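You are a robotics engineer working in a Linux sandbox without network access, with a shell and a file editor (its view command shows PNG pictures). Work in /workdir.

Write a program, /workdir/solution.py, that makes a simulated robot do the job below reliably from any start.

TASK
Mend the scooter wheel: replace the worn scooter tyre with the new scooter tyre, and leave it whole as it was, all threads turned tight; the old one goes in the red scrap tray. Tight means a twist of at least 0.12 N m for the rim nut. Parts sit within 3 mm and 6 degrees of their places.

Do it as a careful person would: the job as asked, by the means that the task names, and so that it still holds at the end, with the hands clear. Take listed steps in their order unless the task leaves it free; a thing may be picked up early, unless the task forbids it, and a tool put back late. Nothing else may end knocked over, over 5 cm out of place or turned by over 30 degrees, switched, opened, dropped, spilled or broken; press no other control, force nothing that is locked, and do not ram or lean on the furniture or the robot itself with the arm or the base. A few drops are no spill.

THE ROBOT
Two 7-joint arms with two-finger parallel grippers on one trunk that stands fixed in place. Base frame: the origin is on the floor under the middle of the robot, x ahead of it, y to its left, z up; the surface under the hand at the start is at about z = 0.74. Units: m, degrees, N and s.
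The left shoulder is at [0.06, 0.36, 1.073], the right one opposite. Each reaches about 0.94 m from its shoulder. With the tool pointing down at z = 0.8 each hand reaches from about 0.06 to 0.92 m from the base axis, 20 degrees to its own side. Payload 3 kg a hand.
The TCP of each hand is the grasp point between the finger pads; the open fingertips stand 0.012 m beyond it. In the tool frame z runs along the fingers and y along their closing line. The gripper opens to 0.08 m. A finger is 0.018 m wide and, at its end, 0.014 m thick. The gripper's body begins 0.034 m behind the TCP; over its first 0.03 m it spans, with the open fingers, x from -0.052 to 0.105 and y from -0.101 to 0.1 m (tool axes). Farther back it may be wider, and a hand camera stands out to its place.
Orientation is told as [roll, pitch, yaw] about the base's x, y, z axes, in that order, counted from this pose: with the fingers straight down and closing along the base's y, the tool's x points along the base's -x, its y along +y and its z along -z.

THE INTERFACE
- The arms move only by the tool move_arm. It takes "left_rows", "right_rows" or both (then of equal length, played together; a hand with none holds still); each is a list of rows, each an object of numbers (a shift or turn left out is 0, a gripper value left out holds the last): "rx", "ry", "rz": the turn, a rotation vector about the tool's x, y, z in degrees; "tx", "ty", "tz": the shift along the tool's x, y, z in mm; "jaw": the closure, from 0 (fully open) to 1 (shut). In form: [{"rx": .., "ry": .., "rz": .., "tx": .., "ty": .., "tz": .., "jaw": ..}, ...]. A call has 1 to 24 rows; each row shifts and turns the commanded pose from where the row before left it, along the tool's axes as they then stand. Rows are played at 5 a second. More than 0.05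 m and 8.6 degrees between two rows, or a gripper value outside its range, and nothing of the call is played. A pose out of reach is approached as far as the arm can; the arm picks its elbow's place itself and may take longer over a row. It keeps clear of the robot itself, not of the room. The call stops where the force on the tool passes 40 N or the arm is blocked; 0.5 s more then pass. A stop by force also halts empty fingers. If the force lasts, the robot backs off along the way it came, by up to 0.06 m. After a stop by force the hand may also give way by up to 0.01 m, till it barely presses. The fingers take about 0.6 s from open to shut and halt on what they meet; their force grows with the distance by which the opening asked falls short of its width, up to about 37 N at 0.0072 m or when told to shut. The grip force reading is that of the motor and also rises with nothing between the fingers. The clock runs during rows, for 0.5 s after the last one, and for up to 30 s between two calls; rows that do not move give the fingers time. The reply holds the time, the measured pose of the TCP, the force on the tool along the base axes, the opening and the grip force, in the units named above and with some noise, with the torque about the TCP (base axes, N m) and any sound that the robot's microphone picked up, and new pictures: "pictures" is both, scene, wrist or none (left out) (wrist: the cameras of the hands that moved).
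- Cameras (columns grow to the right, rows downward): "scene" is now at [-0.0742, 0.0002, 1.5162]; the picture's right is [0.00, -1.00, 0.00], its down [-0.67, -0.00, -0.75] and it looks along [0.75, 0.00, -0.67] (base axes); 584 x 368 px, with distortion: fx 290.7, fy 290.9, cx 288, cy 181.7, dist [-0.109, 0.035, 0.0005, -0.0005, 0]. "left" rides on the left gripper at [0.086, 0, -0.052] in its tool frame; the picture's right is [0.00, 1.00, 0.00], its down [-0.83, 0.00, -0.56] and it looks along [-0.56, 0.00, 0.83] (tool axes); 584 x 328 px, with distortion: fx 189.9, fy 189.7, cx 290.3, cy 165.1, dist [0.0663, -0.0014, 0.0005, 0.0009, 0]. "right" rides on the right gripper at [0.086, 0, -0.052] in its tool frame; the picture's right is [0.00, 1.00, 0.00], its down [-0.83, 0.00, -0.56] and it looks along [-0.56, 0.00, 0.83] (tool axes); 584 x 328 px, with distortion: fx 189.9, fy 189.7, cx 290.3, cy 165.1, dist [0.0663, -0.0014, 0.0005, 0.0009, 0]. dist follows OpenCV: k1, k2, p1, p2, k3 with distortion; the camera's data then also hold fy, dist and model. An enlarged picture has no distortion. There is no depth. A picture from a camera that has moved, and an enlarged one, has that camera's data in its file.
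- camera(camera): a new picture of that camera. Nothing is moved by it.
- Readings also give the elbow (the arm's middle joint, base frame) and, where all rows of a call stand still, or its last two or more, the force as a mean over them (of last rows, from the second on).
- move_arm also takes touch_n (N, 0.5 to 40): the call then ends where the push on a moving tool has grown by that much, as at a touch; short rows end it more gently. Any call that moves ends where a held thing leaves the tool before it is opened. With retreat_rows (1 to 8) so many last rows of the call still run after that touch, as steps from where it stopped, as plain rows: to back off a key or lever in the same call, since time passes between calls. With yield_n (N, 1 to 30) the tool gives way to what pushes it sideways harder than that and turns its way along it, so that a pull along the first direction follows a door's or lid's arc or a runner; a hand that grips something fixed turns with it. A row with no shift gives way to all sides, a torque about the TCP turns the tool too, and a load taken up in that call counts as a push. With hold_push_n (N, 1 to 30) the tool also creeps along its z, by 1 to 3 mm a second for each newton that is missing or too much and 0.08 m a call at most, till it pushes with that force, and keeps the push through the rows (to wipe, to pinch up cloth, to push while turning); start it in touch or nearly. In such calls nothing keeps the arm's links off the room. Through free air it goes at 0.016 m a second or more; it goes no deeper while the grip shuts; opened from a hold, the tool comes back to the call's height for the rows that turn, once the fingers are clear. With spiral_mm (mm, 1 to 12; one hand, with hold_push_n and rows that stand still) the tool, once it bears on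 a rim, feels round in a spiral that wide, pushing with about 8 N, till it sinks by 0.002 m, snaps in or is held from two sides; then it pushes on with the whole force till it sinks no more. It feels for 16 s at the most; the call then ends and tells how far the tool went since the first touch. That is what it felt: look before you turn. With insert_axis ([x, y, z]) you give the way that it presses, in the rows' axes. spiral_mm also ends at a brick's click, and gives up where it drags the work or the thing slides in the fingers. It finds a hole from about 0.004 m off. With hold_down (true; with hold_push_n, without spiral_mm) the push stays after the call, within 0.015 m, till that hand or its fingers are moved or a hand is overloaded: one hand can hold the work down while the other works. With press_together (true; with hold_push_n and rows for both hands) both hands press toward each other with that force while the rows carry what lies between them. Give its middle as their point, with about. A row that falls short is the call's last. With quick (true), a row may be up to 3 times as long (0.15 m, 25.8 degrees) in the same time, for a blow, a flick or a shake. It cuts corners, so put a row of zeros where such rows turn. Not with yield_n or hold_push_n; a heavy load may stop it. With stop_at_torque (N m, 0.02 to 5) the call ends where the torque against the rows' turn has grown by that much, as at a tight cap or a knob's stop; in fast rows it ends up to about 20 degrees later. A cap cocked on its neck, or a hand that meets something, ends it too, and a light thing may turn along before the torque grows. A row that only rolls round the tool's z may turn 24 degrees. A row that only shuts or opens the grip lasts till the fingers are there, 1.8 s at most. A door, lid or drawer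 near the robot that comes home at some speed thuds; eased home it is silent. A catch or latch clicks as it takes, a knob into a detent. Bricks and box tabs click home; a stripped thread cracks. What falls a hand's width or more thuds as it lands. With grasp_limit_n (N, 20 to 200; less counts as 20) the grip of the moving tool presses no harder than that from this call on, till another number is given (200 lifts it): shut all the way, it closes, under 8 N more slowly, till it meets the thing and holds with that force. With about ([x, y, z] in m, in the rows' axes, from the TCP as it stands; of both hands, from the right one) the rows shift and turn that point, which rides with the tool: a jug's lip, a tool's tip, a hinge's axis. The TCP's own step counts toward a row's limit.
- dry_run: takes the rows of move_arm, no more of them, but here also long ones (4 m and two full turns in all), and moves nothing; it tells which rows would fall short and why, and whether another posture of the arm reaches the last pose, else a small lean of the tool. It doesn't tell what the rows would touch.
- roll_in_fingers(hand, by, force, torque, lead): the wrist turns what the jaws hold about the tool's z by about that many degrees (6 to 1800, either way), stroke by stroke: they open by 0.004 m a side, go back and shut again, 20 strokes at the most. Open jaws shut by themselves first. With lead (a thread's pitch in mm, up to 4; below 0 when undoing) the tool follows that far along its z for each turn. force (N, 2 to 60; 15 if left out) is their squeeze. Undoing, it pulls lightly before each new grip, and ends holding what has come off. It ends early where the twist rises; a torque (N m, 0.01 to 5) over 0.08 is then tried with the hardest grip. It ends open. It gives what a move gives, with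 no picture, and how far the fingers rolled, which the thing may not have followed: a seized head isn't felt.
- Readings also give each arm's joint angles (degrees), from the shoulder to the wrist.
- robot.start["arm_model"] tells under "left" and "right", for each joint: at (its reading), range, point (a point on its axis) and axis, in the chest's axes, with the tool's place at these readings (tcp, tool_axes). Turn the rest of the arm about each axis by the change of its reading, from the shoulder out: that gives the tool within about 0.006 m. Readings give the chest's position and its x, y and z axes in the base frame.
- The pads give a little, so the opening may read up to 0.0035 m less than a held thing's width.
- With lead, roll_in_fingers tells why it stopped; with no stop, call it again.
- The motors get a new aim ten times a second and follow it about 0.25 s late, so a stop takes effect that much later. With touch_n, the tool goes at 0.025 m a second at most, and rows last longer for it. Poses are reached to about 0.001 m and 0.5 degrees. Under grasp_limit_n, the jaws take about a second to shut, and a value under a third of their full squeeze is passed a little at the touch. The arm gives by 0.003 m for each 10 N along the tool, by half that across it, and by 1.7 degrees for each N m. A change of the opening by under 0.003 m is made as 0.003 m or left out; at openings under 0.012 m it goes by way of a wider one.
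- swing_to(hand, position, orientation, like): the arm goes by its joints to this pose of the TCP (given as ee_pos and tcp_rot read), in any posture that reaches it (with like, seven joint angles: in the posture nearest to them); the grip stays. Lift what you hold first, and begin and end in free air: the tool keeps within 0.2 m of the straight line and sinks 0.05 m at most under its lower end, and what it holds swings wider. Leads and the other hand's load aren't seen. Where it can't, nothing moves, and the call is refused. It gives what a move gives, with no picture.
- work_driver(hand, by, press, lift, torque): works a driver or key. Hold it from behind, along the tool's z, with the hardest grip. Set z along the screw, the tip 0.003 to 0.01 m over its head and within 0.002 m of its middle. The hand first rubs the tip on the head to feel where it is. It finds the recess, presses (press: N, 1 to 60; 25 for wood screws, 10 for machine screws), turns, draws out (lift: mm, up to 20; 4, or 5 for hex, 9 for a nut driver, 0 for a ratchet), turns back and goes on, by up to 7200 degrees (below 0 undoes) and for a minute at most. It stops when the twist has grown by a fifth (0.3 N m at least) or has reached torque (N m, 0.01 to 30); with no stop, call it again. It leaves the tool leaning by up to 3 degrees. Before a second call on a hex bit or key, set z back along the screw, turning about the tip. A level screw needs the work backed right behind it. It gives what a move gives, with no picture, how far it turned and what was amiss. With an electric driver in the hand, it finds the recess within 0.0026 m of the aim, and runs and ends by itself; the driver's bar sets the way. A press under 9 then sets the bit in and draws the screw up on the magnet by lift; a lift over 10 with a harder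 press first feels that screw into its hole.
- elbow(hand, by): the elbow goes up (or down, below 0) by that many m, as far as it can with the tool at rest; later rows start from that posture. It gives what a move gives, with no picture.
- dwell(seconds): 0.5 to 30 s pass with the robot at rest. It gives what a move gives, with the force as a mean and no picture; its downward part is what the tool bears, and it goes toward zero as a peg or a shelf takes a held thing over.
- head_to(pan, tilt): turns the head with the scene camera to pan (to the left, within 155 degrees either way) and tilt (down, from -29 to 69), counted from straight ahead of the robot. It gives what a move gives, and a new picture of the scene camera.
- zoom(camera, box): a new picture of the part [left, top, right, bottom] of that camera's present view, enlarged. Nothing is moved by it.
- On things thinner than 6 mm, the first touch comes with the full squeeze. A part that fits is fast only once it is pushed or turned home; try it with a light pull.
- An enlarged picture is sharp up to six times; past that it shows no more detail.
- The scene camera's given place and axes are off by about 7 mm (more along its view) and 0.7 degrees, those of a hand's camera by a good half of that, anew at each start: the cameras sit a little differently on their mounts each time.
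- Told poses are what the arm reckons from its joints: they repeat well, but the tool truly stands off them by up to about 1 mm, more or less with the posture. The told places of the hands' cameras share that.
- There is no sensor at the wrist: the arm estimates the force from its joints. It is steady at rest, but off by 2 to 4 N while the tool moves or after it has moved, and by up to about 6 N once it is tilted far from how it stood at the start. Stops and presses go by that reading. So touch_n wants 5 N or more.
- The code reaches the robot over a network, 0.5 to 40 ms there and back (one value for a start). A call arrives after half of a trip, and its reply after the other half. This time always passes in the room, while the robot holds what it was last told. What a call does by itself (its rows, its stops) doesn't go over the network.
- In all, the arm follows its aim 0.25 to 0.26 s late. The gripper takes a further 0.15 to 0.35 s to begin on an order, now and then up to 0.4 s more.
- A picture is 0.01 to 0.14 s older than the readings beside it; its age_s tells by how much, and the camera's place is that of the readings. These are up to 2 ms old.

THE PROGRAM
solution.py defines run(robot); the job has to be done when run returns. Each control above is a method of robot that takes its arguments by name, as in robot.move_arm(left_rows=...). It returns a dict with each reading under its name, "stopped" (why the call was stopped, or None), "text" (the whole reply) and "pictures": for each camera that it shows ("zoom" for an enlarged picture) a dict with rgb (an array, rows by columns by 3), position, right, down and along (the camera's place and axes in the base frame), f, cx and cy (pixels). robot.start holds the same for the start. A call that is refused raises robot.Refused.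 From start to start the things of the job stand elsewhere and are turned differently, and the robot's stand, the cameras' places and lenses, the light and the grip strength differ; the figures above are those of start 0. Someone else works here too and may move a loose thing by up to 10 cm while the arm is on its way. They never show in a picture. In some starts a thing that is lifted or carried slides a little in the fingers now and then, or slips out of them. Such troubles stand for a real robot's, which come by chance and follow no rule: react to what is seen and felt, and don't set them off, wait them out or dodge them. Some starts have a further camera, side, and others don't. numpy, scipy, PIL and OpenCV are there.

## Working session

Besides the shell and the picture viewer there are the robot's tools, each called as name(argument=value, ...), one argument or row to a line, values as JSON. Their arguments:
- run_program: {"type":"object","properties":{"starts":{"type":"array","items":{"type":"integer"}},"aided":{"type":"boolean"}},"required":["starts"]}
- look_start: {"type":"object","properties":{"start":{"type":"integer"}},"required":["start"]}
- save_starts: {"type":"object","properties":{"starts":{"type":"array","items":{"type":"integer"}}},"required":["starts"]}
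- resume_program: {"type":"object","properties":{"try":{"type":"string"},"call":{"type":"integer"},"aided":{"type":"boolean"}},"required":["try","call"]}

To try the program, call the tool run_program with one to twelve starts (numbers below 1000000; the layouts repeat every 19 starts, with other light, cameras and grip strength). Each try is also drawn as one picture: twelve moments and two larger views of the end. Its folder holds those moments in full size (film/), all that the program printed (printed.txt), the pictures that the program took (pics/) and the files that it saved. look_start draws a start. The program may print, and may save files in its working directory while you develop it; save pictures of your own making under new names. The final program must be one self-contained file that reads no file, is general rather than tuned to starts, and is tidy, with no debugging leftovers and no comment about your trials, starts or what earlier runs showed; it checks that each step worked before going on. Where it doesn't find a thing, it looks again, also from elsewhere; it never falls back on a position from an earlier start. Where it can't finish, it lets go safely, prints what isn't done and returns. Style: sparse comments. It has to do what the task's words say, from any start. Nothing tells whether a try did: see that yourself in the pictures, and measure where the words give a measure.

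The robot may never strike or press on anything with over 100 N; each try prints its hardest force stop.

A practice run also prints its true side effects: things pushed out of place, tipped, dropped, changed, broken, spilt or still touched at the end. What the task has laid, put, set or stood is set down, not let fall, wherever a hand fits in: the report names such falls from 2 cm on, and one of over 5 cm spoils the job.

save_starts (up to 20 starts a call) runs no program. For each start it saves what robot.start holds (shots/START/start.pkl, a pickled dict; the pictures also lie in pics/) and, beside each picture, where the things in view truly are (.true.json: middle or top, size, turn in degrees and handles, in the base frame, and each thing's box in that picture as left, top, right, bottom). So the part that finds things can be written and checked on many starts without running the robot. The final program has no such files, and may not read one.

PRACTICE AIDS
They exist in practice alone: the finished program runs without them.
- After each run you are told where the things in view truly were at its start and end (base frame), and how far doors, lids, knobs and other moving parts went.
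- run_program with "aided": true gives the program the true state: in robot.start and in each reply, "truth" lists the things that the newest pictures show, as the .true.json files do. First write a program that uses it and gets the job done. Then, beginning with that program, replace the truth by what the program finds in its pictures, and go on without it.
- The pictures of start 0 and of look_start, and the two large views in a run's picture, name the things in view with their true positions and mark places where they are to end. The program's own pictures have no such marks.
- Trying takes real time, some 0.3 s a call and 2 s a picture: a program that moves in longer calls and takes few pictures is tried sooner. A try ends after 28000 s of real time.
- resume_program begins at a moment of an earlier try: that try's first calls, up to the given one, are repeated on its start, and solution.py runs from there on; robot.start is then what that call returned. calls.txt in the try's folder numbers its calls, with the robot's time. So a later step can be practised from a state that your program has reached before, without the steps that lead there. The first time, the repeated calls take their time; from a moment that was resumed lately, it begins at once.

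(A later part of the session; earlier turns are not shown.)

```bash
cd /workdir && cat src/e_motion.py src/g_job.py
```

```text
# ---------------------------------------------------------------- moving and seeking

class Mover:
    """Brings one hand at a time to the bench, clear of what stands there."""

    def __init__(self, arms, bench):
        self.arms, self.bench = arms, bench

    def costs(self, arm, tools, opening, part=None, hold=None):
        """How awkward each tool pose is to come to, infinite where it can't be done; part lies at hold in it."""
        aloft = raised(tools, lack(tools[:, 2, 3:], TABLE + 0.17))
        spare = arm.spare(np.array([tools, backed(tools, HOVER), aloft])).min(0)
        twist, lean = abs(arm.twist(tools)), 180 - tilt(tools)
        cost = 15 * lack(spare, 0.03) + 0.3 * (twist / 150) ** 4 + (lean / 60) ** 2 + askew(tools, arm.pose) / 1500
        for tool in arm.shunned:
            cost += 4 * ((askew(tools, tool) < 25) & (apart(tools, tool) < 0.08))
        cost[(spare < 0.004) | (twist > 152 - lean / 4) | (lean > 63)] = np.inf
        live = np.flatnonzero(np.isfinite(cost))
        hand = hand_points(opening)
        for back, rise in ((0, 0), (0.01, 0), (0.025, 0), (HOVER, 0), (HOVER, 0.035)):
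            gap = self.bench.gap(apply(raised(backed(tools[live], back), rise), hand), part)
            if part and not rise:
                gap = np.minimum(gap, part.shape.gap(apply(backed(inv(hold), back), hand)))
            cost[live] += np.where(gap.min(1) < -0.001, np.inf, 0.02 * (lack(gap / 0.007, 1) ** 2).sum(1))
            live = live[np.isfinite(cost[live])]
        return cost

    def visit(self, arm, goal, opening=None):
        for other in self.arms:
            if other is not arm and not other.part:
                self.rest(other)
        self.travel(arm, goal, opening)

    def travel(self, arm, goal, opening=None):
        """Goes up, across at the lowest clear height, and down."""
        start, body = arm.pose, hand_points(arm.width)
        if opening:
            body = np.vstack([body, hand_points(opening)])
        if arm.part:
            body = np.vstack([body, apply(arm.hold, arm.part.shape.skin)])
        for level in np.arange(TABLE + (0.09 if apart(start, goal, 2) > 0.04 else 0.04), 1.1, 0.01):
            first, second = (raised(pose, lack(pose[2, 3], level)) for pose in (start, goal))
            if self.bench.gap(apply(arm.way(first, second, 0.012), body), arm.part).min() > 0.012:
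                break
        legs = [arm.way(a, b, step) for a, b, step in
                ((start, first, 0.015), (first, second, 0.025 if arm.part else 0.04), (second, goal, 0.015))
                if a is first or apart(a, b) > 0]
        rows = [row for leg in legs for row in rows_along(leg)]
        if opening:
            rows[0]['jaw'] = closure(opening)
        if tilt(goal) > 140 or arm.reaches(np.concatenate(legs)):
            arm.play(rows)
        if apart(arm.pose, goal) > 0.006 or askew(arm.pose, goal) > 4:
            arm.shunned.append(goal)
            raise Mishap(f'the {arm.name} hand cannot get to {goal[:3, 3].round(3)} that way')

    def rest(self, arm):
        if apart(arm.pose, arm.rest) > 0.02:
            self.travel(arm, arm.rest)
            if abs(arm.reading('joint angles') - arm.posture).max() > 30:
                with contextlib.suppress(Mishap):
                    arm.link.call('swing_to', hand=arm.name, position=arm.rest[:3, 3].tolist(),
                                  orientation=[0, 0, 0], like=arm.posture.tolist())

    def vantages(self, arm, target, distance):
        """Tool poses whose camera sees the target, the directions of sight, and their costs."""
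        angle, far, yaw = grid([0, 15, 30, 45, 60], [1, 1.3, 1.7], np.arange(0, 360, 20)).T
        ray = far[:, None] * distance * np.c_[np.sin(np.radians(angle)), 0 * angle, -np.cos(np.radians(angle))]
        tools = shift(target) @ spin(yaw[:, None] * Z) @ DOWN @ shift(ray - arm.camera.fixing[:3, 3])
        eyes = (tools @ arm.camera.fixing)[:, :3, 3]
        cost = self.costs(arm, tools, 0.08) + far + abs(angle - 30) / 40 + 5 * ~self.bench.in_sight(target, eyes)
        cramped = self.bench.gap(apply(tools, hand_points(0.08))).min(1) < 0.02
        cost[cramped | (tools[:, 2, 3] < target[2] + 0.35 * distance)] = np.inf
        return tools, unit(eyes - target), cost

    def views(self, target, radius, distance, count=1):
        """Views of a ball from that many sides, by the hand that sees it best."""
        options = {arm: self.vantages(arm, target, distance) for arm in self.arms}
        arm = min(self.arms, key=lambda arm: np.sort(options[arm][2])[:30].clip(0, 9).mean()
                  + 0.4 * (apart(arm.pose, arm.rest) < 0.02))
        tools, sights, cost = options[arm]
        views = []
        while len(views) < count and np.isfinite(cost.min()):
            best = cost.argmin()
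            self.visit(arm, tools[best], 0.08)
            views.append(arm.camera.look(target, radius))
            cost += 4 * lack(norm(sights - sights[best], axis=1), 0.7)
        return views


class Seeker:
    """Looks for a part that fell or was moved."""

    def __init__(self, mover, bench):
        self.mover, self.bench = mover, bench

    def attitudes(self, shape):
        leans = (90,) if shape is NUT else (18, 36, 54, 72, 108, 126, 144, 162)
        flat = combine(turns(15, shape.period or 1), spin(np.outer([0, 180], Y)))
        return np.concatenate([flat, combine(turns(20 if shape is NUT else 30), spin(np.outer(leans, Y)))])

    def places(self, part, views, centre, radius):
        """Points near the centre where the part could lie and the views show its colour."""
        step = 0.003 if part.shape is NUT else 0.009
        points = patch(centre, radius, step, np.arange(TABLE + 0.008, TABLE + 0.14, step))
        votes = np.zeros(len(points))
        for view in views:
            blur = max(1.0, 0.35 * part.shape.radius * view.focal[0] / norm(centre - view.pose[:3, 3]))
            share = cv2.GaussianBlur(np.float32(part.coloured(*cv2.split(view.tint))), (0, 0), blur)
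            for twin in self.bench.things(part):
                if twin.shape is part.shape is NUT:
                    cv2.fillConvexPoly(share, cv2.convexHull(np.int32(view.project(apply(twin.pose, NUT.skin)))), 0)
            votes += view.inside(view.project(points)) & (view.sample(share, points) > (0.06 if part.shape is NUT else 0.3))
        for needed in range(len(views), 0, -1):
            places = self.bench.borne(part, points[votes >= needed])
            if len(places):
                break
        return np.random.default_rng(0).permutation(places)[:2500], step

    def hunt(self, part, views, centre, radius):
        """The best (score, pose) for the part near the centre, however it lies."""
        shape = part.shape
        places, step = self.places(part, views, centre, radius) if views else ([], 0)
        if not len(places):
            return 0.0, None
        spread = (500 * step,) * 3 + (8, 8, 20 if shape.period else 0)
        found, pose = search(shape, views, combine(shift(places), self.attitudes(shape)), spread, inv(shape.middle))
        twins = [twin for twin in self.bench.things(part) if twin.shape is shape]
        known = any(norm(twin.centre - (pose @ shape.middle)[:3, 3]) < shape.radius for twin in twins)
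        return (0.0, None) if known else (found, pose)

    def examine(self, part, centre):
        size = part.shape.radius
        views = self.mover.views(centre, size + 0.03, 0.125 + 1.2 * size, 2)
        found, pose = self.hunt(part, views, centre, 0.045)
        if found < 0.5:
            return False
        if tilt(pose) < 5:
            pose = upright(pose)
            if abs(pose[2, 3] - TABLE) < 0.0025:
                pose[2, 3] = TABLE
        elif tilt(pose) < 172:
            pose = pose @ spin(Z * heading(pose[2, :2]))
        part.pose, part.lost = pose, False
        print(f'{part.name}: found at {part.centre.round(3)}, tilted by {tilt(pose):.0f} degrees')
        return True

    def find(self, part):
        """Searches outward from where the part was last, till all the table has been seen."""
        part.lost = True
        size, last, bench = part.shape.radius, part.centre, self.bench
        unseen = bench.borne(part, np.vstack([bench.cells[::3] + Z * height for height in np.arange(0.012, 0.14, 0.012)]))
        unseen = unseen[unseen[:, 0] < bench.wheel[0, 3] + 0.17]
        for _ in range(30):
            if not len(unseen):
                break
            target = unseen[norm((unseen - last)[:, :2], axis=1).argmin()]
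            unseen = unseen[norm(unseen - target, axis=1) > 0.03]
            for view in self.mover.views(target, 0.11 + size, 0.2 + 1.3 * size):
                found, pose = self.hunt(part, [view], target, 0.18)
                if found > 0.35 and self.examine(part, (pose @ part.shape.middle)[:3, 3]):
                    return
                border = size * view.focal[0] / norm(target - view.pose[:3, 3])
                seen = view.inside(view.project(unseen), border) & (abs(unseen - target).max(1) < 0.17)
                unseen = unseen[~(seen & bench.in_sight(unseen, view.pose[:3, 3]))]
        raise Failed(f'the {part.name} is nowhere to be seen')


# ---------------------------------------------------------------- the job

class Job:
    def __init__(self, robot):
        self.link = Link(robot)
        self.arms = [Arm(self.link, name) for name in ('left', 'right')]
        self.head = Camera(self.link, 'scene')
        self.bench = self.handler = None
        self.trim = self.rim = self.worn = self.new = None
        self.nuts = []

    def steps(self):
        return [('find the wheel, the new tyre and the tray', self.survey),
                ('take off the wheel trim', lambda: self.park(self.trim)),
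                ('take off the rim nuts', self.take_off_nuts),
                ('take off the outer rim half', lambda: self.park(self.rim)),
                ('put the worn tyre in the scrap tray', self.scrap_tyre),
                ('fit the new tyre', lambda: self.fit(self.new)),
                ('fit the outer rim half', lambda: self.fit(self.rim)),
                ('fit and tighten the rim nuts', self.fit_nuts),
                ('press on the wheel trim', lambda: self.fit(self.trim))]

    def overviews(self):
        """Views of the table: from the head as it stands, turned, and then from each hand."""
        middle = np.array([0.75, 0, TABLE])
        yield self.head.look(middle, 0.42)
        for pan in (25, -25, 0):
            self.link.call('head_to', pan=pan, tilt=42)
            self.head.whole()
            yield self.head.look(middle + Y * pan / 70, 0.3)
        for arm, aside in itertools.product(self.arms, (0.4, 0.1)):
            arm.move(shift([0.6, aside * arm.side, 1.08]) @ DOWN)
            view = arm.camera.look(middle + Y * aside * arm.side, 0.28)
            arm.move(arm.rest)
            yield view

    def spot(self, name, shape, places):
        """The upright pose, near one of the places, at which the shape is seen."""
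        frames = combine(shift(places), turns(6, shape.period or 1))
        for view in self.overviews():
            found, pose = search(shape, [view], frames, (5, 5, 0, 0, 0, 3 if shape.period else 0))
            if found > 0.56:
                return pose
        raise Failed(f'the {name} is nowhere to be seen')

    def calibrate_hand(self, arm, wheel, yaws, spread):
        """Views the trim with the wrist turned several ways, to learn how the camera sits and where the wheel is."""
        seat, views = shift(Z * Trim.seat), []
        for yaw, height, back in [(0, 0.25, 0.04)] + [(yaw, 0.165, 0) for yaw in yaws]:
            outward = (wheel[:3, 3] - arm.shoulder) * (X + Y)
            place = wheel[:3, 3] + Z * height - unit(outward) * (back + lack(0.77, norm(outward)))
            arm.move(shift(place) @ spin(Z * (heading(outward) + yaw * arm.side)) @ DOWN)
            views.append(arm.camera.look(wheel[:3, 3] + 0.11 * Z, 0.07 + back / 2))
            if back and spread:
                frames = shift(patch(wheel[:3, 3], 0.04, 0.004, [TABLE]))
                wheel = search(TRIM, views, frames, (3, 3, 0, 0, 0, 0), seat)[1] @ inv(seat)
        found, mount, wheel = calibrate(views, wheel, seat, (spread, spread, 0, 0, 0, 0), (4, 4, 5, 0.4, 0.4, 0.4))
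        if found < 0.5:
            raise Failed(f'the {arm.name} camera does not show the wheel clearly')
        arm.camera.mount = mount
        return wheel

    def survey(self):
        for arm in self.arms:
            arm.move(arm.rest)
            arm.posture = arm.reading('joint angles')
        places = grid(np.arange(0.5, 1.0, 0.008), np.arange(-0.7, 0.7, 0.008), [TABLE])
        wheel = raised(self.spot('wheel', TRIM, places + Z * Trim.seat), -Trim.seat)
        worker, helper = sorted(self.arms, key=lambda arm: norm(wheel[:3, 3] - arm.shoulder))
        wheel = self.calibrate_hand(worker, wheel, (50, -60, -170), 10)
        worker.move(worker.rest)
        self.calibrate_hand(helper, wheel, (0,), 0)
        helper.move(helper.rest)
        self.head.mount = calibrate([self.head.look(wheel[:3, 3] + 0.08 * Z, 0.13)], wheel, shift(Z * Trim.seat),
                                    np.zeros(6), (7, 7, 10, 0.7, 0.7, 0.7))[1]
        places = places[norm(places - wheel[:3, 3], axis=1) > 0.19]
        self.bench = Bench(wheel, self.spot('scrap tray', TRAY, places), self.head.whole())
        self.new = Tyre('new tyre', self.spot('new tyre', TYRE, places))
        self.worn = Tyre('worn tyre', raised(wheel, Tyre.seat))
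        self.rim = Rim('outer rim half', raised(wheel, Rim.seat))
        self.trim = Trim('wheel trim', raised(wheel, Trim.seat))
        self.bench.parts += [self.new, self.worn, self.rim, self.trim]
        for part in (self.rim, self.trim):
            part.spot = next(iter(self.bench.spots(part, [worker])[0]), None)
        self.handler = Handler(self.arms, worker, self.head, self.bench)

    def park(self, part):
        """Sets a part aside; one that has got away from the wheel may wait till it is needed."""
        try:
            self.handler.bring(part)
        except Failed as failure:
            on_wheel = not part.lost and part.centre[2] > TABLE + 0.06
            if on_wheel or self.handler.holder():
                raise
            print(f'{failure}; going on for now')

    def find_nuts(self):
        wheel, seat = self.bench.wheel, shift(Z * Nut.tight)
        for distance in (0.16, 0.2, 0.25):
            views = self.handler.mover.views(wheel[:3, 3] + 0.1 * Z, 0.06, distance, 2)
            frames = wheel @ spin(np.outer(range(-45, 45, 2), Z))
            found, pose = search(NUT_SET, views, frames, (0.7, 0.7, 0.7, 0, 0, 2), seat) if views else (0, None)
            if found > 0.4:
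                self.bench.set_wheel(shift(wheel[:3, 3]) @ spin(Z * heading(pose[:3, 0])))
                self.rim.pose = raised(self.bench.wheel, Rim.seat)
                return [Nut(f'rim nut {k}', stud.pose @ seat) for k, stud in enumerate(self.bench.studs, 1)]
        raise Failed('the rim nuts are not seen')

    def take_off_nuts(self):
        self.nuts = self.find_nuts()
        self.bench.parts += self.nuts
        for nut in self.nuts:
            self.park(nut)

    def scrap_tyre(self):
        self.handler.bring(self.worn, Seat(self.bench.tray, 0.004, slack=0.025))
        for part in (self.rim, *self.nuts, self.trim):
            self.park(part)

    def fit(self, part):
        self.handler.bring(part, Seat(self.bench.hub, part.seat))

    def fit_nuts(self):
        """Crosswise, and then once more round to see that none has eased."""
        for nut, stud in 2 * list(zip(self.nuts, self.bench.studs)):
            self.handler.bring(nut, Seat(stud, Nut.seat))

    def stand_clear(self):
        if not self.handler:
            for arm in self.arms:
                arm.move(arm.rest)
            return
        arm = self.handler.holder()
        if arm:
            with contextlib.suppress(Failed, Mishap):
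                self.handler.place(arm, None)
        if arm and arm.part:
            arm.move(raised(arm.pose, TABLE - arm.pose[2, 3]), 0.003, touch_n=7)
            arm.part = None
        self.handler.back_off()
        for arm in self.arms:
            self.handler.mover.rest(arm)


def run(robot):
    job = Job(robot)
    steps = job.steps()
    try:
        while steps:
            name, step = steps[0]
            step()
            print(f'done: {name}')
            steps.pop(0)
    except (Failed, Mishap) as trouble:
        print(f'stopped: {trouble}')
        print('not done: ' + '; '.join(name for name, _ in steps))
    with contextlib.suppress(Mishap):
        job.stand_clear()
```

```bash
cd /workdir && cat src/f_handling.py; cat dev/build.sh dev/devwrap.py dev/logwrap.py
```

```text
# ---------------------------------------------------------------- handling

STROKE = 240
LEAD = Nut.pitch * STROKE / 360
FEELERS = nudge(np.array([[x, y, 0, 0, 0, turn] for x, y, turn in [
    (0, 0, 0), (1.3, 0, 0), (0, 1.3, 0), (-1.3, 0, 0), (0, -1.3, 0), (0, 0, 3), (0, 0, -3),
    (2, 2, 0), (-2, 2, 0), (-2, -2, 0), (2, -2, 0)]]))


def roll(degrees):
    return [{'rz': 24.0 if degrees > 0 else -24.0}] * (abs(degrees) // 24)


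class Handler:
    """Picks parts up and puts them where they belong; the worker is the hand that does the fine work."""

    def __init__(self, arms, worker, head, bench):
        self.arms, self.worker, self.head, self.bench = arms, worker, head, bench
        self.mover = Mover(arms, bench)
        self.seeker = Seeker(self.mover, bench)

    def holder(self):
        return next((arm for arm in self.arms if arm.part), None)

    def bring(self, part, seat=None):
        """Brings a part to its seat, or with none to a free spot, whatever happens on the way."""
        for _ in range(14):
            try:
                if not self.holder():
                    if part.lost:
                        self.seeker.find(part)
                    if seat.holds(part) if seat else self.bench.parked(part):
                        if seat and part.shape is NUT:
                            self.tighten(part, seat.base)
                        return
                    self.pick(part, seat)
                self.place(self.holder(), seat)
            except Mishap as mishap:
                print(f'{part.name}: {mishap}')
                part.lost = not self.holder()
                self.back_off()
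        raise Failed(f'the {part.name} could not be brought to its place')

    def back_off(self):
        for arm in self.arms:
            if arm.grip and not arm.part:
                with contextlib.suppress(Mishap):
                    self.let_go(arm)

    def let_go(self, arm):
        arm.part = None
        arm.jaws(arm.grip.opening)
        arm.withdraw()
        arm.grip = None

    # planning

    def destinations(self, arm, part, grip, seat):
        """Sets of poses to leave the part in, with their costs: its seat, upright on the table, lying, on its head."""
        if seat and grip in part.grips and (arm is self.worker or part.shape is TYRE):
            yield combine(seat.pose, turns(grip.step)), 0
        spots, drawbacks = self.bench.spots(part, {arm, self.worker})
        rests = [(0, part.shape.height / 2)]
        if part.shape is NUT:
            rests += [(90, NUT.radius), (-90, NUT.radius), (180, NUT.height / 2)]
        for lean, height in rests if len(spots) else ():
            attitude = shift(Z * height) @ spin(Y * lean) @ inv(part.shape.middle)
            yield combine(spots, turns(15), attitude), np.repeat(3 + abs(lean) / 20 + 2 * drawbacks, 24)

    def outlet(self, arm, part, grip, hold, seat):
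        for poses, drawback in self.destinations(arm, part, grip, seat):
            cost = self.mover.costs(arm, poses @ inv(hold), grip.opening, part, hold) + drawback
            if np.isfinite(cost.min()):
                return cost.min(), poses[cost.argmin()]
        return np.inf, None

    def choose(self, part, seat):
        """The hand, the grip and the tool's pose in the part's frame that suit both picking and placing."""
        usual = part.grips if tilt(part.pose) < 10 else []
        for grips, rolls in ((usual, [0]), (part.odd_grips + part.under_grips, [0]), (part.odd_grips, [-12, 12])):
            options = []
            for arm, grip in itertools.product(self.arms, grips):
                tools, hold = combine(turns(grip.step), grip.tool, spin(np.outer(rolls, X))), inv(grip.tool)
                cost = self.mover.costs(arm, part.pose @ tools, grip.opening, part, hold)
                if np.isfinite(cost.min()):
                    cost += 8 if grip in part.under_grips else self.outlet(arm, part, grip, hold, seat)[0]
                if np.isfinite(cost.min()):
                    options.append((cost.min() + 0.5 * (arm is not self.worker), arm, grip, tools[cost.argmin()]))
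            if options:
                return min(options, key=lambda option: option[0])[1:]
        raise Failed(f'the {part.name} lies where no hand can take it')

    # looking

    def confirm(self, arm, part, spread):
        """Corrects the pose of a part from close by; gives how far off it was."""
        shape, frame = part.shape, shift(part.centre)
        view = arm.camera.look(part.centre, shape.radius + 0.016)
        span = shape.period // 2 if tilt(part.pose) < 10 else 0
        frames = frame @ spin(np.outer(range(-span, span + 1, 15), Z))
        turn = 6 if shape.period or tilt(part.pose) > 10 else 0
        found, pose = search(shape, [view], frames, (*spread, turn), inv(frame) @ part.pose)
        if found < 0.42:
            raise Mishap('it is not seen where it should be')
        off, part.pose = apart(pose, part.pose), pose
        return off

    def check_hold(self, arm):
        """Sees how the part sits in the fingers; gives how far that has changed."""
        part = arm.part
        view = arm.camera.look(part.centre, min(part.shape.radius + 0.014, 0.075))
        slid, swung = (search(part.shape, [view], arm.pose, (2, 0.4, 2, 0, swing, 0), arm.hold) for swing in (0, 8))
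        found, pose = swung if swung[0] > slid[0] + 0.1 else slid
        if found < 0.4:
            return 0.0
        change = norm(apply(pose, part.shape.skin) - apply(part.pose, part.shape.skin), axis=1).max()
        arm.hold, part.pose = inv(arm.pose) @ pose, pose
        return change

    def check_tray(self):
        tray = self.bench.tray
        view = self.head.look(tray.centre, 0.22)
        frames = combine(shift(patch(tray.centre, 0.11, 0.01, [TABLE])), turns(6, 90))
        found, pose = search(TRAY, [view], frames, (6, 6, 0, 0, 0, 3))
        if found < 0.4:
            return 0.0
        off, tray.pose = apart(pose, tray.pose), pose
        return off

    # picking

    def reach_in(self, arm, goal):
        arm.move(backed(goal, 0.026), 0.01)
        arm.move(backed(goal, 0.015), 0.005)
        for _ in range(2):
            arm.move(goal, 0.004, touch_n=7)
            if apart(arm.pose, goal) < 0.004:
                return
        arm.shunned.append(goal)
        raise Mishap('the fingers met something on their way to it')

    def grasp(self, arm, part):
        if not arm.grip.holds(arm.jaws(arm.grip.squeeze)):
            raise Mishap(f'the jaws stopped at {arm.width:.4f} m, which is not its width')
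        arm.part, arm.hold = part, inv(arm.grip.tool)

    def take(self, part, arm, grip, tool, spread=(3, 3, 0, 0, 0)):
        for _ in range(3):
            self.mover.visit(arm, backed(part.pose @ tool, HOVER), grip.opening)
            if self.confirm(arm, part, spread) < 0.003:
                break
        arm.grip = grip
        self.reach_in(arm, part.pose @ tool)
        self.grasp(arm, part)

    def pick(self, part, seat):
        stud = self.bench.stud_of(part)
        if stud:
            self.undo(part, stud)
        else:
            self.take(part, *self.choose(part, seat))
        arm = self.holder()
        rise = part.entry + 0.004 if apart(part.pose, self.bench.wheel, 2) < 0.05 else 0.01
        if arm.move(raised(arm.pose, rise) if arm.grip in part.grips else backed(arm.pose, 0.03), 0.003,
                    touch_n=part.pull):
            arm.part = None
            raise Mishap('it does not come free')
        if arm.grip in part.under_grips:
            self.hand_over(arm, part)

    def hand_over(self, giver, part):
        """Turns a part over by passing it to the other hand."""
        taker = next(arm for arm in self.arms if arm is not giver)
        giving, taking = (shift([0.66, 0, 1.03]) @ DOWN @ spin(X * 90 * arm.side) for arm in (giver, taker))
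        self.mover.visit(giver, giving)
        grip = part.odd_grips[0]
        tools = combine(turns(5), grip.tool)
        tool = tools[askew(part.pose @ tools, taking).argmin()]
        self.mover.visit(taker, backed(part.pose @ tool, 0.12))
        self.take(part, taker, grip, tool, (2, 2, 2, 0, 0))
        self.let_go(giver)
        giver.move(backed(giver.pose, 0.08))

    # placing

    def place(self, arm, seat):
        part = arm.part
        for _ in range(3):
            goal = self.outlet(arm, part, arm.grip, arm.hold, seat)[1]
            if goal is None:
                raise Failed(f'there is no place to put the {part.name}')
            seated = bool(seat) and apart(goal, seat.pose) < 0.001
            self.mover.visit(arm, raised(goal @ inv(arm.hold), 0.014 + seated * part.entry))
            moved = self.check_tray() if seated and seat.base is self.bench.tray else 0
            if self.check_hold(arm) < 0.004 and moved < 0.007:
                break
        if seated:
            self.insert(arm, goal)
        else:
            self.set_down(arm, goal)
        self.let_go(arm)
        part.pose, part.spot = goal, None
        if tilt(goal) > 10:
            part.lost = True
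        else:
            self.confirm(arm, part, (1.5, 1.5, 1.5, 1, 1) if seated else (3, 3, 0, 0, 0))

    def set_down(self, arm, goal):
        tool = goal @ inv(arm.hold)
        arm.move(raised(tool, 0.006), 0.004)
        for _ in range(2):
            arm.move(raised(tool, -0.004), 0.0015, touch_n=5)
            if arm.pose[2, 3] < tool[2, 3] + 0.004:
                return
        self.bench.fixtures.append(Thing(NUT, upright(goal)))
        raise Mishap('something lies on its spot')

    def insert(self, arm, goal):
        """Lowers the part onto its seat, feeling round where it catches and pushing home where it is nearly in."""
        part = arm.part
        height = part.entry + 0.004
        for feeler in FEELERS:
            tool = goal @ feeler @ inv(arm.hold)
            arm.move(raised(tool, height), 0.004)
            arm.move(raised(tool, -0.003), 0.002, touch_n=7)
            if part.nearly[0] < arm.pose[2, 3] - tool[2, 3] < part.nearly[1]:
                arm.move(raised(tool, -0.002 - 0.0003 * part.push), 0.0012, touch_n=part.push)
            short = arm.pose[2, 3] - tool[2, 3]
            if short < 0.0022:
                return
            height = short + 0.003
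        raise Mishap('it does not go onto its seat')

    # nuts

    def engage(self, nut, stud, twist):
        """Brings the open jaws round a nut's flats, with the wrist near that twist."""
        arm, grip = self.worker, Nut.grips[0]

        def tool():
            frame = upright(nut.pose)
            frame[:3, 3] = *stud.pose[:2, 3], max(nut.pose[2, 3], TABLE + Nut.tight)
            tools = combine(frame, turns(grip.step), grip.tool)
            return tools[abs(arm.twist(tools) - twist).argmin()]

        self.mover.visit(arm, backed(tool(), HOVER), grip.opening)
        self.confirm(arm, nut, (0.7, 0.7, 1.5, 0, 0))
        arm.grip = grip
        self.reach_in(arm, tool())

    def undo(self, nut, stud):
        arm = self.worker
        self.engage(nut, stud, -STROKE / 2)
        left = TABLE + Nut.seat - nut.pose[2, 3]
        for stroke in range(int(np.clip(left / LEAD + 2, 2, 9))):
            rise = {'tz': -1000 * float(np.clip(left - stroke * LEAD, 0, LEAD))}
            arm.play([{'jaw': 1}, *roll(-STROKE), {}, {'jaw': closure(arm.grip.opening)}, rise, *roll(STROKE)],
                     grasp_limit_n=25)
        self.grasp(arm, nut)
        arm.play(roll(-STROKE // 2))

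    def tighten(self, nut, stud):
        arm = self.worker
        self.engage(nut, stud, STROKE / 2)
        left = nut.pose[2, 3] - TABLE - Nut.tight
        for _ in range(min(int(left / LEAD - 0.5), 8)):
            arm.play([{'jaw': 1}, {'tz': 1000 * LEAD}, *roll(STROKE), {}, {'jaw': closure(arm.grip.opening)},
                      *roll(-STROKE)], grasp_limit_n=25)
        start = shift([*stud.pose[:2, 3], TABLE + Nut.tight + 0.0005]) @ spin(Z * arm.split(arm.pose)[6]) @ arm.grip.tool
        stalled = any(self.turn_to_stop(arm, start) for _ in range(5))
        nut.pose = upright(start @ inv(arm.grip.tool))
        self.let_go(arm)
        self.confirm(arm, nut, (0.7, 0.7, 1.5, 0, 0))
        if not stalled or nut.pose[2, 3] > TABLE + Nut.tight + 0.0018:
            raise Mishap('it is not tight on the rim')

    def turn_to_stop(self, arm, start):
        """One slow stroke; True once the nut stands fast, so that its corners pry the jaws apart."""
        arm.jaws(arm.grip.opening)
        arm.move(start, 0.004)
        least = arm.jaws(0, 30)
        for _ in range(STROKE // 12 if least > 0.012 else 0):
            arm.play([{'rz': 12.0}])
            least = min(least, arm.width)
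            if arm.width > least + 0.0005:
                return True
        return False
#!/bin/bash
# build.sh            -> clean solution;  build.sh dev [extra files] -> with logging
cd /workdir; cat src/*.py > solution.py
if [ "$1" = dev ]; then shift; cat dev/devwrap.py "$@" dev/logwrap.py >> solution.py; fi
python3 -c "import ast;ast.parse(open('/workdir/solution.py').read())" && wc -l solution.py


# ================= DEV
import pickle, time, traceback, sys
np.set_printoptions(precision=4, suppress=True, linewidth=200)
DEV=dict(n=0,link=None,truth=None,job=None,fits=[])
def _t(): return '[%.0f]'%DEV['link'].state['time_s']
_look=Camera.look
def look(self,centre,radius):
    v=_look(self,centre,radius); st=self.link.state; p=dict(st['pictures']['zoom']); DEV['link']=self.link
    p.update(cam=self.name,truth=st.get('truth'),t=st['time_s'],mount=self.mount,centre=centre); DEV['truth']=p['truth']
    if self.arm: p.update(pose=self.arm.pose,width=self.arm.width)
    job=DEV['job']
    if job and job.bench: p['state']=snapshot(job)
    p['rgb']=cv2.imencode('.png',p['rgb'])[1]; f=sys._getframe(1); tag=f.f_code.co_name
    if tag=='views': tag=f.f_back.f_code.co_name
    DEV['n']+=1; pickle.dump(p,open('%03d_%s.pkl'%(DEV['n'],tag),'wb')); return v
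Camera.look=look
def snapshot(job):
    b=job.bench
    return dict(wheel=b.wheel,tray=b.tray.pose,parts=[(type(p).__name__,p.name,p.pose,p.lost) for p in b.parts],mounts=[a.camera.mount for a in job.arms]+[job.head.mount],postures=[a.posture for a in job.arms],poses=[a.pose for a in job.arms])
_search=search
def search(*a,**k):
    r=_search(*a,**k); DEV['fits'].append(round(float(r[0]),2)); return r
def _err(part):
    if not DEV['truth']: return ''
    key={'rim nut':'rim nut','wheel t':'wheel trim','outer r':'outer rim half','new tyr':'new scooter tyre','worn ty':'worn scooter tyre'}[part.name[:7]]
    c=[t for t in DEV['truth'] if t['name']==key]
    if not c: return 'no truth'
    t=min(c,key=lambda t:norm(t['centre']-part.centre)); return 'err %s tilt %.0f/%s'%(((part.centre-t['centre'])*1000).round(1),tilt(part.pose),t['tilt'])
def _wrap(cls,name,after):
    f=getattr(cls,name)
    def g(self,*a,**k):
        DEV['fits']=[]; r='EXC'; c=time.process_time()
        try:
            r=f(self,*a,**k); return r
        finally:
            try: print('   ',_t(),name,after(self,r,*a,**k),('cpu %.0f'%(time.process_time()-c)) if time.process_time()-c>3 else '')
            except Exception as e: print('   ',_t(),name,'->',r if isinstance(r,str) else repr(e))
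    setattr(cls,name,g)
def _arm(a): q=a.split(a.pose); return '%s %s lean %.0f twist %.0f w %.4f F %s'%(a.name[0],q[:3],norm(q[3:6]),a.twist(a.pose),a.width,a.reading('force'))
_wrap(Handler,'confirm',lambda s,r,arm,part,spread:'#%d %s %s %s %s'%(DEV['n'],part.name,DEV['fits'],part.pose[:3,3],_err(part)))
_wrap(Handler,'check_hold',lambda s,r,arm:'#%d %s change %.1f hold %s %s'%(DEV['n'],DEV['fits'],r*1000,((arm.hold@arm.grip.tool)[:3,3]*1000).round(1),_err(arm.part)))
_wrap(Handler,'check_tray',lambda s,r:'%s %.4f'%(DEV['fits'],r))
_wrap(Handler,'choose',lambda s,r,part,seat:'%s %s lean %s usual %s tilt %.0f spare %.3f'%(part.name,r[0].name,r[1].lean,r[1] in part.grips,180-tilt(part.pose@r[2]),r[0].spare(part.pose@r[2])))
_wrap(Handler,'grasp',lambda s,r,arm,part:_arm(arm))
for n in ('insert','set_down'): _wrap(Handler,n,lambda s,r,arm,goal:'off %s %s'%(((arm.pose@arm.hold-goal)[:3,3]*1000).round(1),_arm(arm)))
_wrap(Handler,'turn_to_stop',lambda s,r,arm,start:'%s after %.0f w %.4f Tz %s'%(r,arm.twist(start)-arm.twist(arm.pose),arm.width,arm.reading('wrist_torque')[2]))
_wrap(Seeker,'hunt',lambda s,r,part,views,centre,radius:'#%d n%d at %s -> %.2f %s'%(DEV['n'],len(views),centre,r[0],'' if r[1] is None else '%s tilt %.0f'%((r[1]@part.shape.middle)[:3,3],tilt(r[1]))))
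_wrap(Seeker,'find',lambda s,r,part:_err(part))
_wrap(Job,'spot',lambda s,r,name,*a:'%s %s %s'%(name,DEV['fits'],r[:3,3]))
_wrap(Job,'calibrate_hand',lambda s,r,arm,*a:'%s %s'%(DEV['fits'],r[:3,3]))
_wrap(Job,'find_nuts',lambda s,r:'%s yaw %.1f'%(DEV['fits'],heading(s.bench.wheel[:3,0])))
_wrap(Bench,'map_table',lambda s,r,v:'%s %s'%((s.cells-s.wheel[:3,3]).min(0),(s.cells-s.wheel[:3,3]).max(0)))
_call=Link.call
def call(self,control,**k):
    r=_call(self,control,**k); DEV['link']=self; DEV['calls']=DEV.get('calls',0)+1
    heard=[l for l in r['text'].splitlines() if l.startswith('heard')]
    if heard or r.get('stopped') and (sys._getframe(3).f_code.co_name!='set_down' or 'touch' not in r['stopped']):
        h='left' if 'left_rows' in k else 'right'
        print('      ',_t(),'call',DEV['calls'],sys._getframe(3).f_code.co_name,heard or '',(r.get('stopped') or '')[28:95],self.state[h+'_ee_pos'])
    if control=='dry_run' and 'every row' not in r['text']: print('      dry_run',r['text'][:200])
    return r
Link.call=call
_init=Job.__init__
def init(self,robot): _init(self,robot); DEV['job']=self
Job.__init__=init

_run=run
def run(robot):
    import contextlib, traceback
    with open('log.txt','w',buffering=1) as f, contextlib.redirect_stdout(f):
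        try: _run(robot)
        except Exception: traceback.print_exc(file=f)
```

```bash
cd /workdir && ls runs | tail -30; for s in 38 39 40 41 43 44 45 46 47 51; do echo "== $s"; tail -9 runs/016_start$s/log.txt | cut -c1-220; done
```

```text
011_start29
011_start30
012_start0
013_start0
013_start3
013_start5
014_start0
014_start1
014_start13
014_start14
014_start2
014_start3
014_start4
014_start5
014_start6
014_start7
014_start8
014_start9
015_start0
016_start38
016_start39
016_start40
016_start41
016_start43
016_start44
016_start45
016_start46
016_start47
016_start51
017_start45
== 38
done: fit and tighten the rim nuts
    [1171] choose wheel trim left lean 0 usual True tilt 0 spare 0.168 
    [1175] confirm #73 wheel trim [0.79] [0.6697 0.5295 0.74  ] err [-0.3 -0.5  0. ] tilt 0/0 
    [1180] grasp l [0.6703 0.5298 0.7825] lean 0 twist 59 w 0.0329 F [ 1.3 -1.3  1.8] 
    [1189] check_hold #74 [0.74, 0.75] change 0.4 hold [ 0.2 -0.1 -0.3] err [-0.2 -0.3 -0.3] tilt 0/0 
       [1194] call 658 insert  ): the force on the tool changed by as much as was asked; the comma [0.7406, 0.0295, 0.8739]
    [1197] insert off [0.7 0.  1.3] l [0.7405 0.0294 0.8735] lean 0 twist 71 w 0.0329 F [-5.7  2.2 21.1] 
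    [1200] confirm #75 wheel trim [0.84] [0.7395 0.029  0.8308] err [-0.5 -0.9 -0.2] tilt 0/0 
done: press on the wheel trim
== 39
done: fit and tighten the rim nuts
    [1153] choose wheel trim left lean 0 usual True tilt 0 spare 0.035 
    [1155] confirm #74 wheel trim [0.84] [0.8199 0.2501 0.74  ] err [-0.1  0.1  0. ] tilt 0/0 
    [1160] grasp l [0.8204 0.2499 0.7827] lean 0 twist 68 w 0.0323 F [ 0.   0.  -0.3] 
    [1166] check_hold #75 [0.77, 0.76] change 1.0 hold [0.9 0.3 0.2] err [-1.   0.4 -0.1] tilt 0/1 
       [1171] call 641 insert  ): the force on the tool changed by as much as was asked; the comma [0.741, 0.0798, 0.8769]
    [1174] insert off [ 0.1 -0.3  0.7] l [0.7406 0.0797 0.8734] lean 0 twist 68 w 0.0323 F [-7.1  5.3 18.1] 
    [1177] confirm #76 wheel trim [0.86] [0.74   0.0797 0.8308] err [-0.1 -0.3 -0.2] tilt 0/0 
done: press on the wheel trim
== 40
done: fit and tighten the rim nuts
    [1205] choose wheel trim left lean 0 usual True tilt 0 spare 0.026 
    [1208] confirm #78 wheel trim [0.85] [0.8296 0.4598 0.74  ] err [ 0.6 -0.2  0. ] tilt 0/0 
    [1214] grasp l [0.8295 0.4601 0.7825] lean 0 twist 68 w 0.0330 F [-2.  -0.2  2.2] 
    [1222] check_hold #79 [0.78, 0.78] change 0.2 hold [ 0.1  0.1 -0.2] err [-0.2  0.  -0. ] tilt 0/0 
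       [1229] call 654 insert ['heard: snap']  [0.7402, 0.03, 0.8722]
    [1229] insert off [ 0.2  0.  -0.1] l [0.7402 0.03   0.8722] lean 0 twist 70 w 0.0330 F [-13.3   2.7  23.9] 
    [1233] confirm #80 wheel trim [0.85] [0.7401 0.0302 0.8303] err [0.2 0.2 0.3] tilt 0/0 
done: press on the wheel trim
== 41
done: fit and tighten the rim nuts
    [1114] choose wheel trim left lean 0 usual True tilt 0 spare 0.155 
    [1117] confirm #69 wheel trim [0.81] [0.6994 0.4494 0.74  ] err [ 0.4 -0.6  0. ] tilt 0/0 
    [1122] grasp l [0.6993 0.4493 0.7829] lean 0 twist 52 w 0.0322 F [-0.8 -0.2  1.7] 
    [1129] check_hold #70 [0.75, 0.76] change 0.8 hold [-0.2 -0.4  0.6] err [-0.2 -0.6 -0. ] tilt 0/1 
       [1136] call 621 insert ['heard: snap']  [0.7902, 0.1296, 0.873]
    [1136] insert off [ 0.8 -0.6 -0.1] l [0.7902 0.1296 0.873 ] lean 1 twist 63 w 0.0322 F [-9.8  1.6 23.5] 
    [1140] confirm #71 wheel trim [0.83] [0.7903 0.1295 0.8299] err [ 0.4 -0.5 -0.1] tilt 0/0 
done: press on the wheel trim
== 43
done: fit and tighten the rim nuts
    [1138] choose wheel trim right lean 0 usual True tilt 0 spare 0.077 
    [1142] confirm #74 wheel trim [0.85] [ 0.7405 -0.6108  0.74  ] err [0.5 0.2 0. ] tilt 0/0 
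    [1148] grasp r [ 0.741  -0.611   0.7827] lean 0 twist 66 w 0.0329 F [-1.6 -1.9  0.7] 
    [1156] check_hold #75 [0.72, 0.76] change 1.0 hold [ 0.1 -0.1  1. ] err [-0.5 -0.1 -0.3] tilt 0/1 
       [1162] call 649 insert  d): the force on the tool changed by as much as was asked; the comm [0.7403, -0.0701, 0.8747]
    [1164] insert off [0.5 0.2 0.8] r [ 0.7404 -0.0699  0.8743] lean 0 twist 22 w 0.0329 F [-4.  -5.1 18.9] 
    [1168] confirm #76 wheel trim [0.84] [ 0.7398 -0.0702  0.8306] err [-0.2 -0.1 -0.4] tilt 0/0 
done: press on the wheel trim
== 44
done: fit and tighten the rim nuts
    [1229] choose wheel trim left lean 0 usual True tilt 0 spare 0.143 
    [1232] confirm #107 wheel trim [0.85] [0.6905 0.5497 0.74  ] err [ 0.5 -0.3  0. ] tilt 0/0 
    [1238] grasp l [0.6905 0.5493 0.7827] lean 0 twist 58 w 0.0330 F [ 0.1 -0.4  0.5] 
    [1247] check_hold #108 [0.79, 0.8] change 0.3 hold [ 0.2 -0.1  0.2] err [-0.1 -0.3  0.6] tilt 0/0 
       [1252] call 704 insert  ): the force on the tool changed by as much as was asked; the comma [0.7403, 0.08, 0.874]
    [1254] insert off [ 0.8 -0.4  1. ] l [0.7406 0.0796 0.8737] lean 0 twist 67 w 0.0330 F [-4.4  2.8 17.7] 
    [1259] confirm #109 wheel trim [0.84] [0.74   0.0798 0.8311] err [ 0.  -0.2  0.1] tilt 0/0 
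done: press on the wheel trim
== 45
done: fit and tighten the rim nuts
    [1195] choose wheel trim right lean 0 usual True tilt 0 spare 0.226 
    [1198] confirm #76 wheel trim [0.85] [ 0.6112 -0.1992  0.74  ] err [ 0.2 -0.2  0. ] tilt 0/0 
    [1203] grasp r [ 0.6114 -0.1994  0.783 ] lean 0 twist 59 w 0.0330 F [-1.4 -1.  -1.7] 
    [1209] check_hold #77 [0.74, 0.75] change 1.5 hold [-1.2 -0.2  0.9] err [ 0.3  0.9 -0.4] tilt 0/0 
       [1216] call 679 insert ['heard: snap']  [0.7407, -0.0205, 0.873]
    [1216] insert off [ 0.1  0.3 -0.4] r [ 0.7407 -0.0205  0.873 ] lean 0 twist 49 w 0.0330 F [-10.   -3.2  19.5] 
    [1220] confirm #78 wheel trim [0.83] [ 0.7402 -0.0195  0.8295] err [ 0.2  0.5 -0.5] tilt 0/0 
done: press on the wheel trim
== 46
    [1140] choose wheel trim left lean 0 usual True tilt 0 spare 0.190 
    [1142] confirm #69 wheel trim [0.79] [0.6695 0.3898 0.74  ] err [-0.5 -0.2  0. ] tilt 0/0 
    [1147] grasp l [0.6702 0.3899 0.7833] lean 0 twist 72 w 0.0330 F [-1.1  1.6  3.2] 
    [1154] check_hold #70 [0.77, 0.78] change 1.0 hold [0.5 0.2 0.8] err [ 0.5 -0.   0.2] tilt 1/1 
       [1159] call 635 insert  ): the force on the tool changed by as much as was asked; the comma [0.7404, 0.03, 0.8743]
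    [1162] insert off [ 0.6 -0.2  0.9] l [0.7411 0.0296 0.8742] lean 0 twist 71 w 0.0330 F [-2.5  3.8 18.1] 
       [1166] call 638 let_go ['heard: snap']  [0.7399, 0.0302, 0.9076]
    [1166] confirm #71 wheel trim [0.85] [0.7399 0.0304 0.829 ] err [ 0.   0.4 -1. ] tilt 0/0 
done: press on the wheel trim
== 47
done: fit and tighten the rim nuts
    [1126] choose wheel trim left lean 0 usual True tilt 0 spare 0.089 
    [1130] confirm #70 wheel trim [0.83] [0.7209 0.6293 0.74  ] err [-0.1  0.3  0. ] tilt 0/0 
    [1135] grasp l [0.7215 0.6292 0.7823] lean 0 twist 53 w 0.0330 F [ 1.5 -1.2  0.6] 
    [1144] check_hold #71 [0.79, 0.79] change 0.7 hold [0.6 0.1 0.1] err [ 0.4  0.  -0.5] tilt 0/0 
       [1151] call 618 insert ['heard: snap']  [0.7905, 0.1299, 0.8723]
    [1151] insert off [-0.1  0.1 -0.3] l [0.7905 0.1299 0.8723] lean 0 twist 62 w 0.0330 F [-8.1  4.  20.5] 
    [1155] confirm #72 wheel trim [0.85] [0.7904 0.1302 0.8298] err [ 0.3  0.3 -0.2] tilt 0/0 
done: press on the wheel trim
== 51
done: fit and tighten the rim nuts
    [1215] choose wheel trim right lean 0 usual True tilt 0 spare 0.077 
    [1219] confirm #79 wheel trim [0.81] [ 0.7405 -0.6097  0.74  ] err [0.5 1.3 0. ] tilt 0/0 
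    [1224] grasp r [ 0.7401 -0.6097  0.7829] lean 0 twist 65 w 0.0330 F [0.5 0.8 0.2] 
    [1233] check_hold #80 [0.77, 0.78] change 0.3 hold [ 0.1 -0.1  0.2] err [0.2 0.4 0.4] tilt 0/0 
       [1238] call 736 insert  d): the force on the tool changed by as much as was asked; the comm [0.7396, -0.0692, 0.8739]
    [1240] insert off [0.7 0.5 1. ] r [ 0.7404 -0.0689  0.8737] lean 0 twist 23 w 0.0330 F [-6.3 -3.  17.5] 
    [1244] confirm #81 wheel trim [0.8] [ 0.7396 -0.0694  0.8314] err [-0.5  0.6  0.4] tilt 0/0 
done: press on the wheel trim
```

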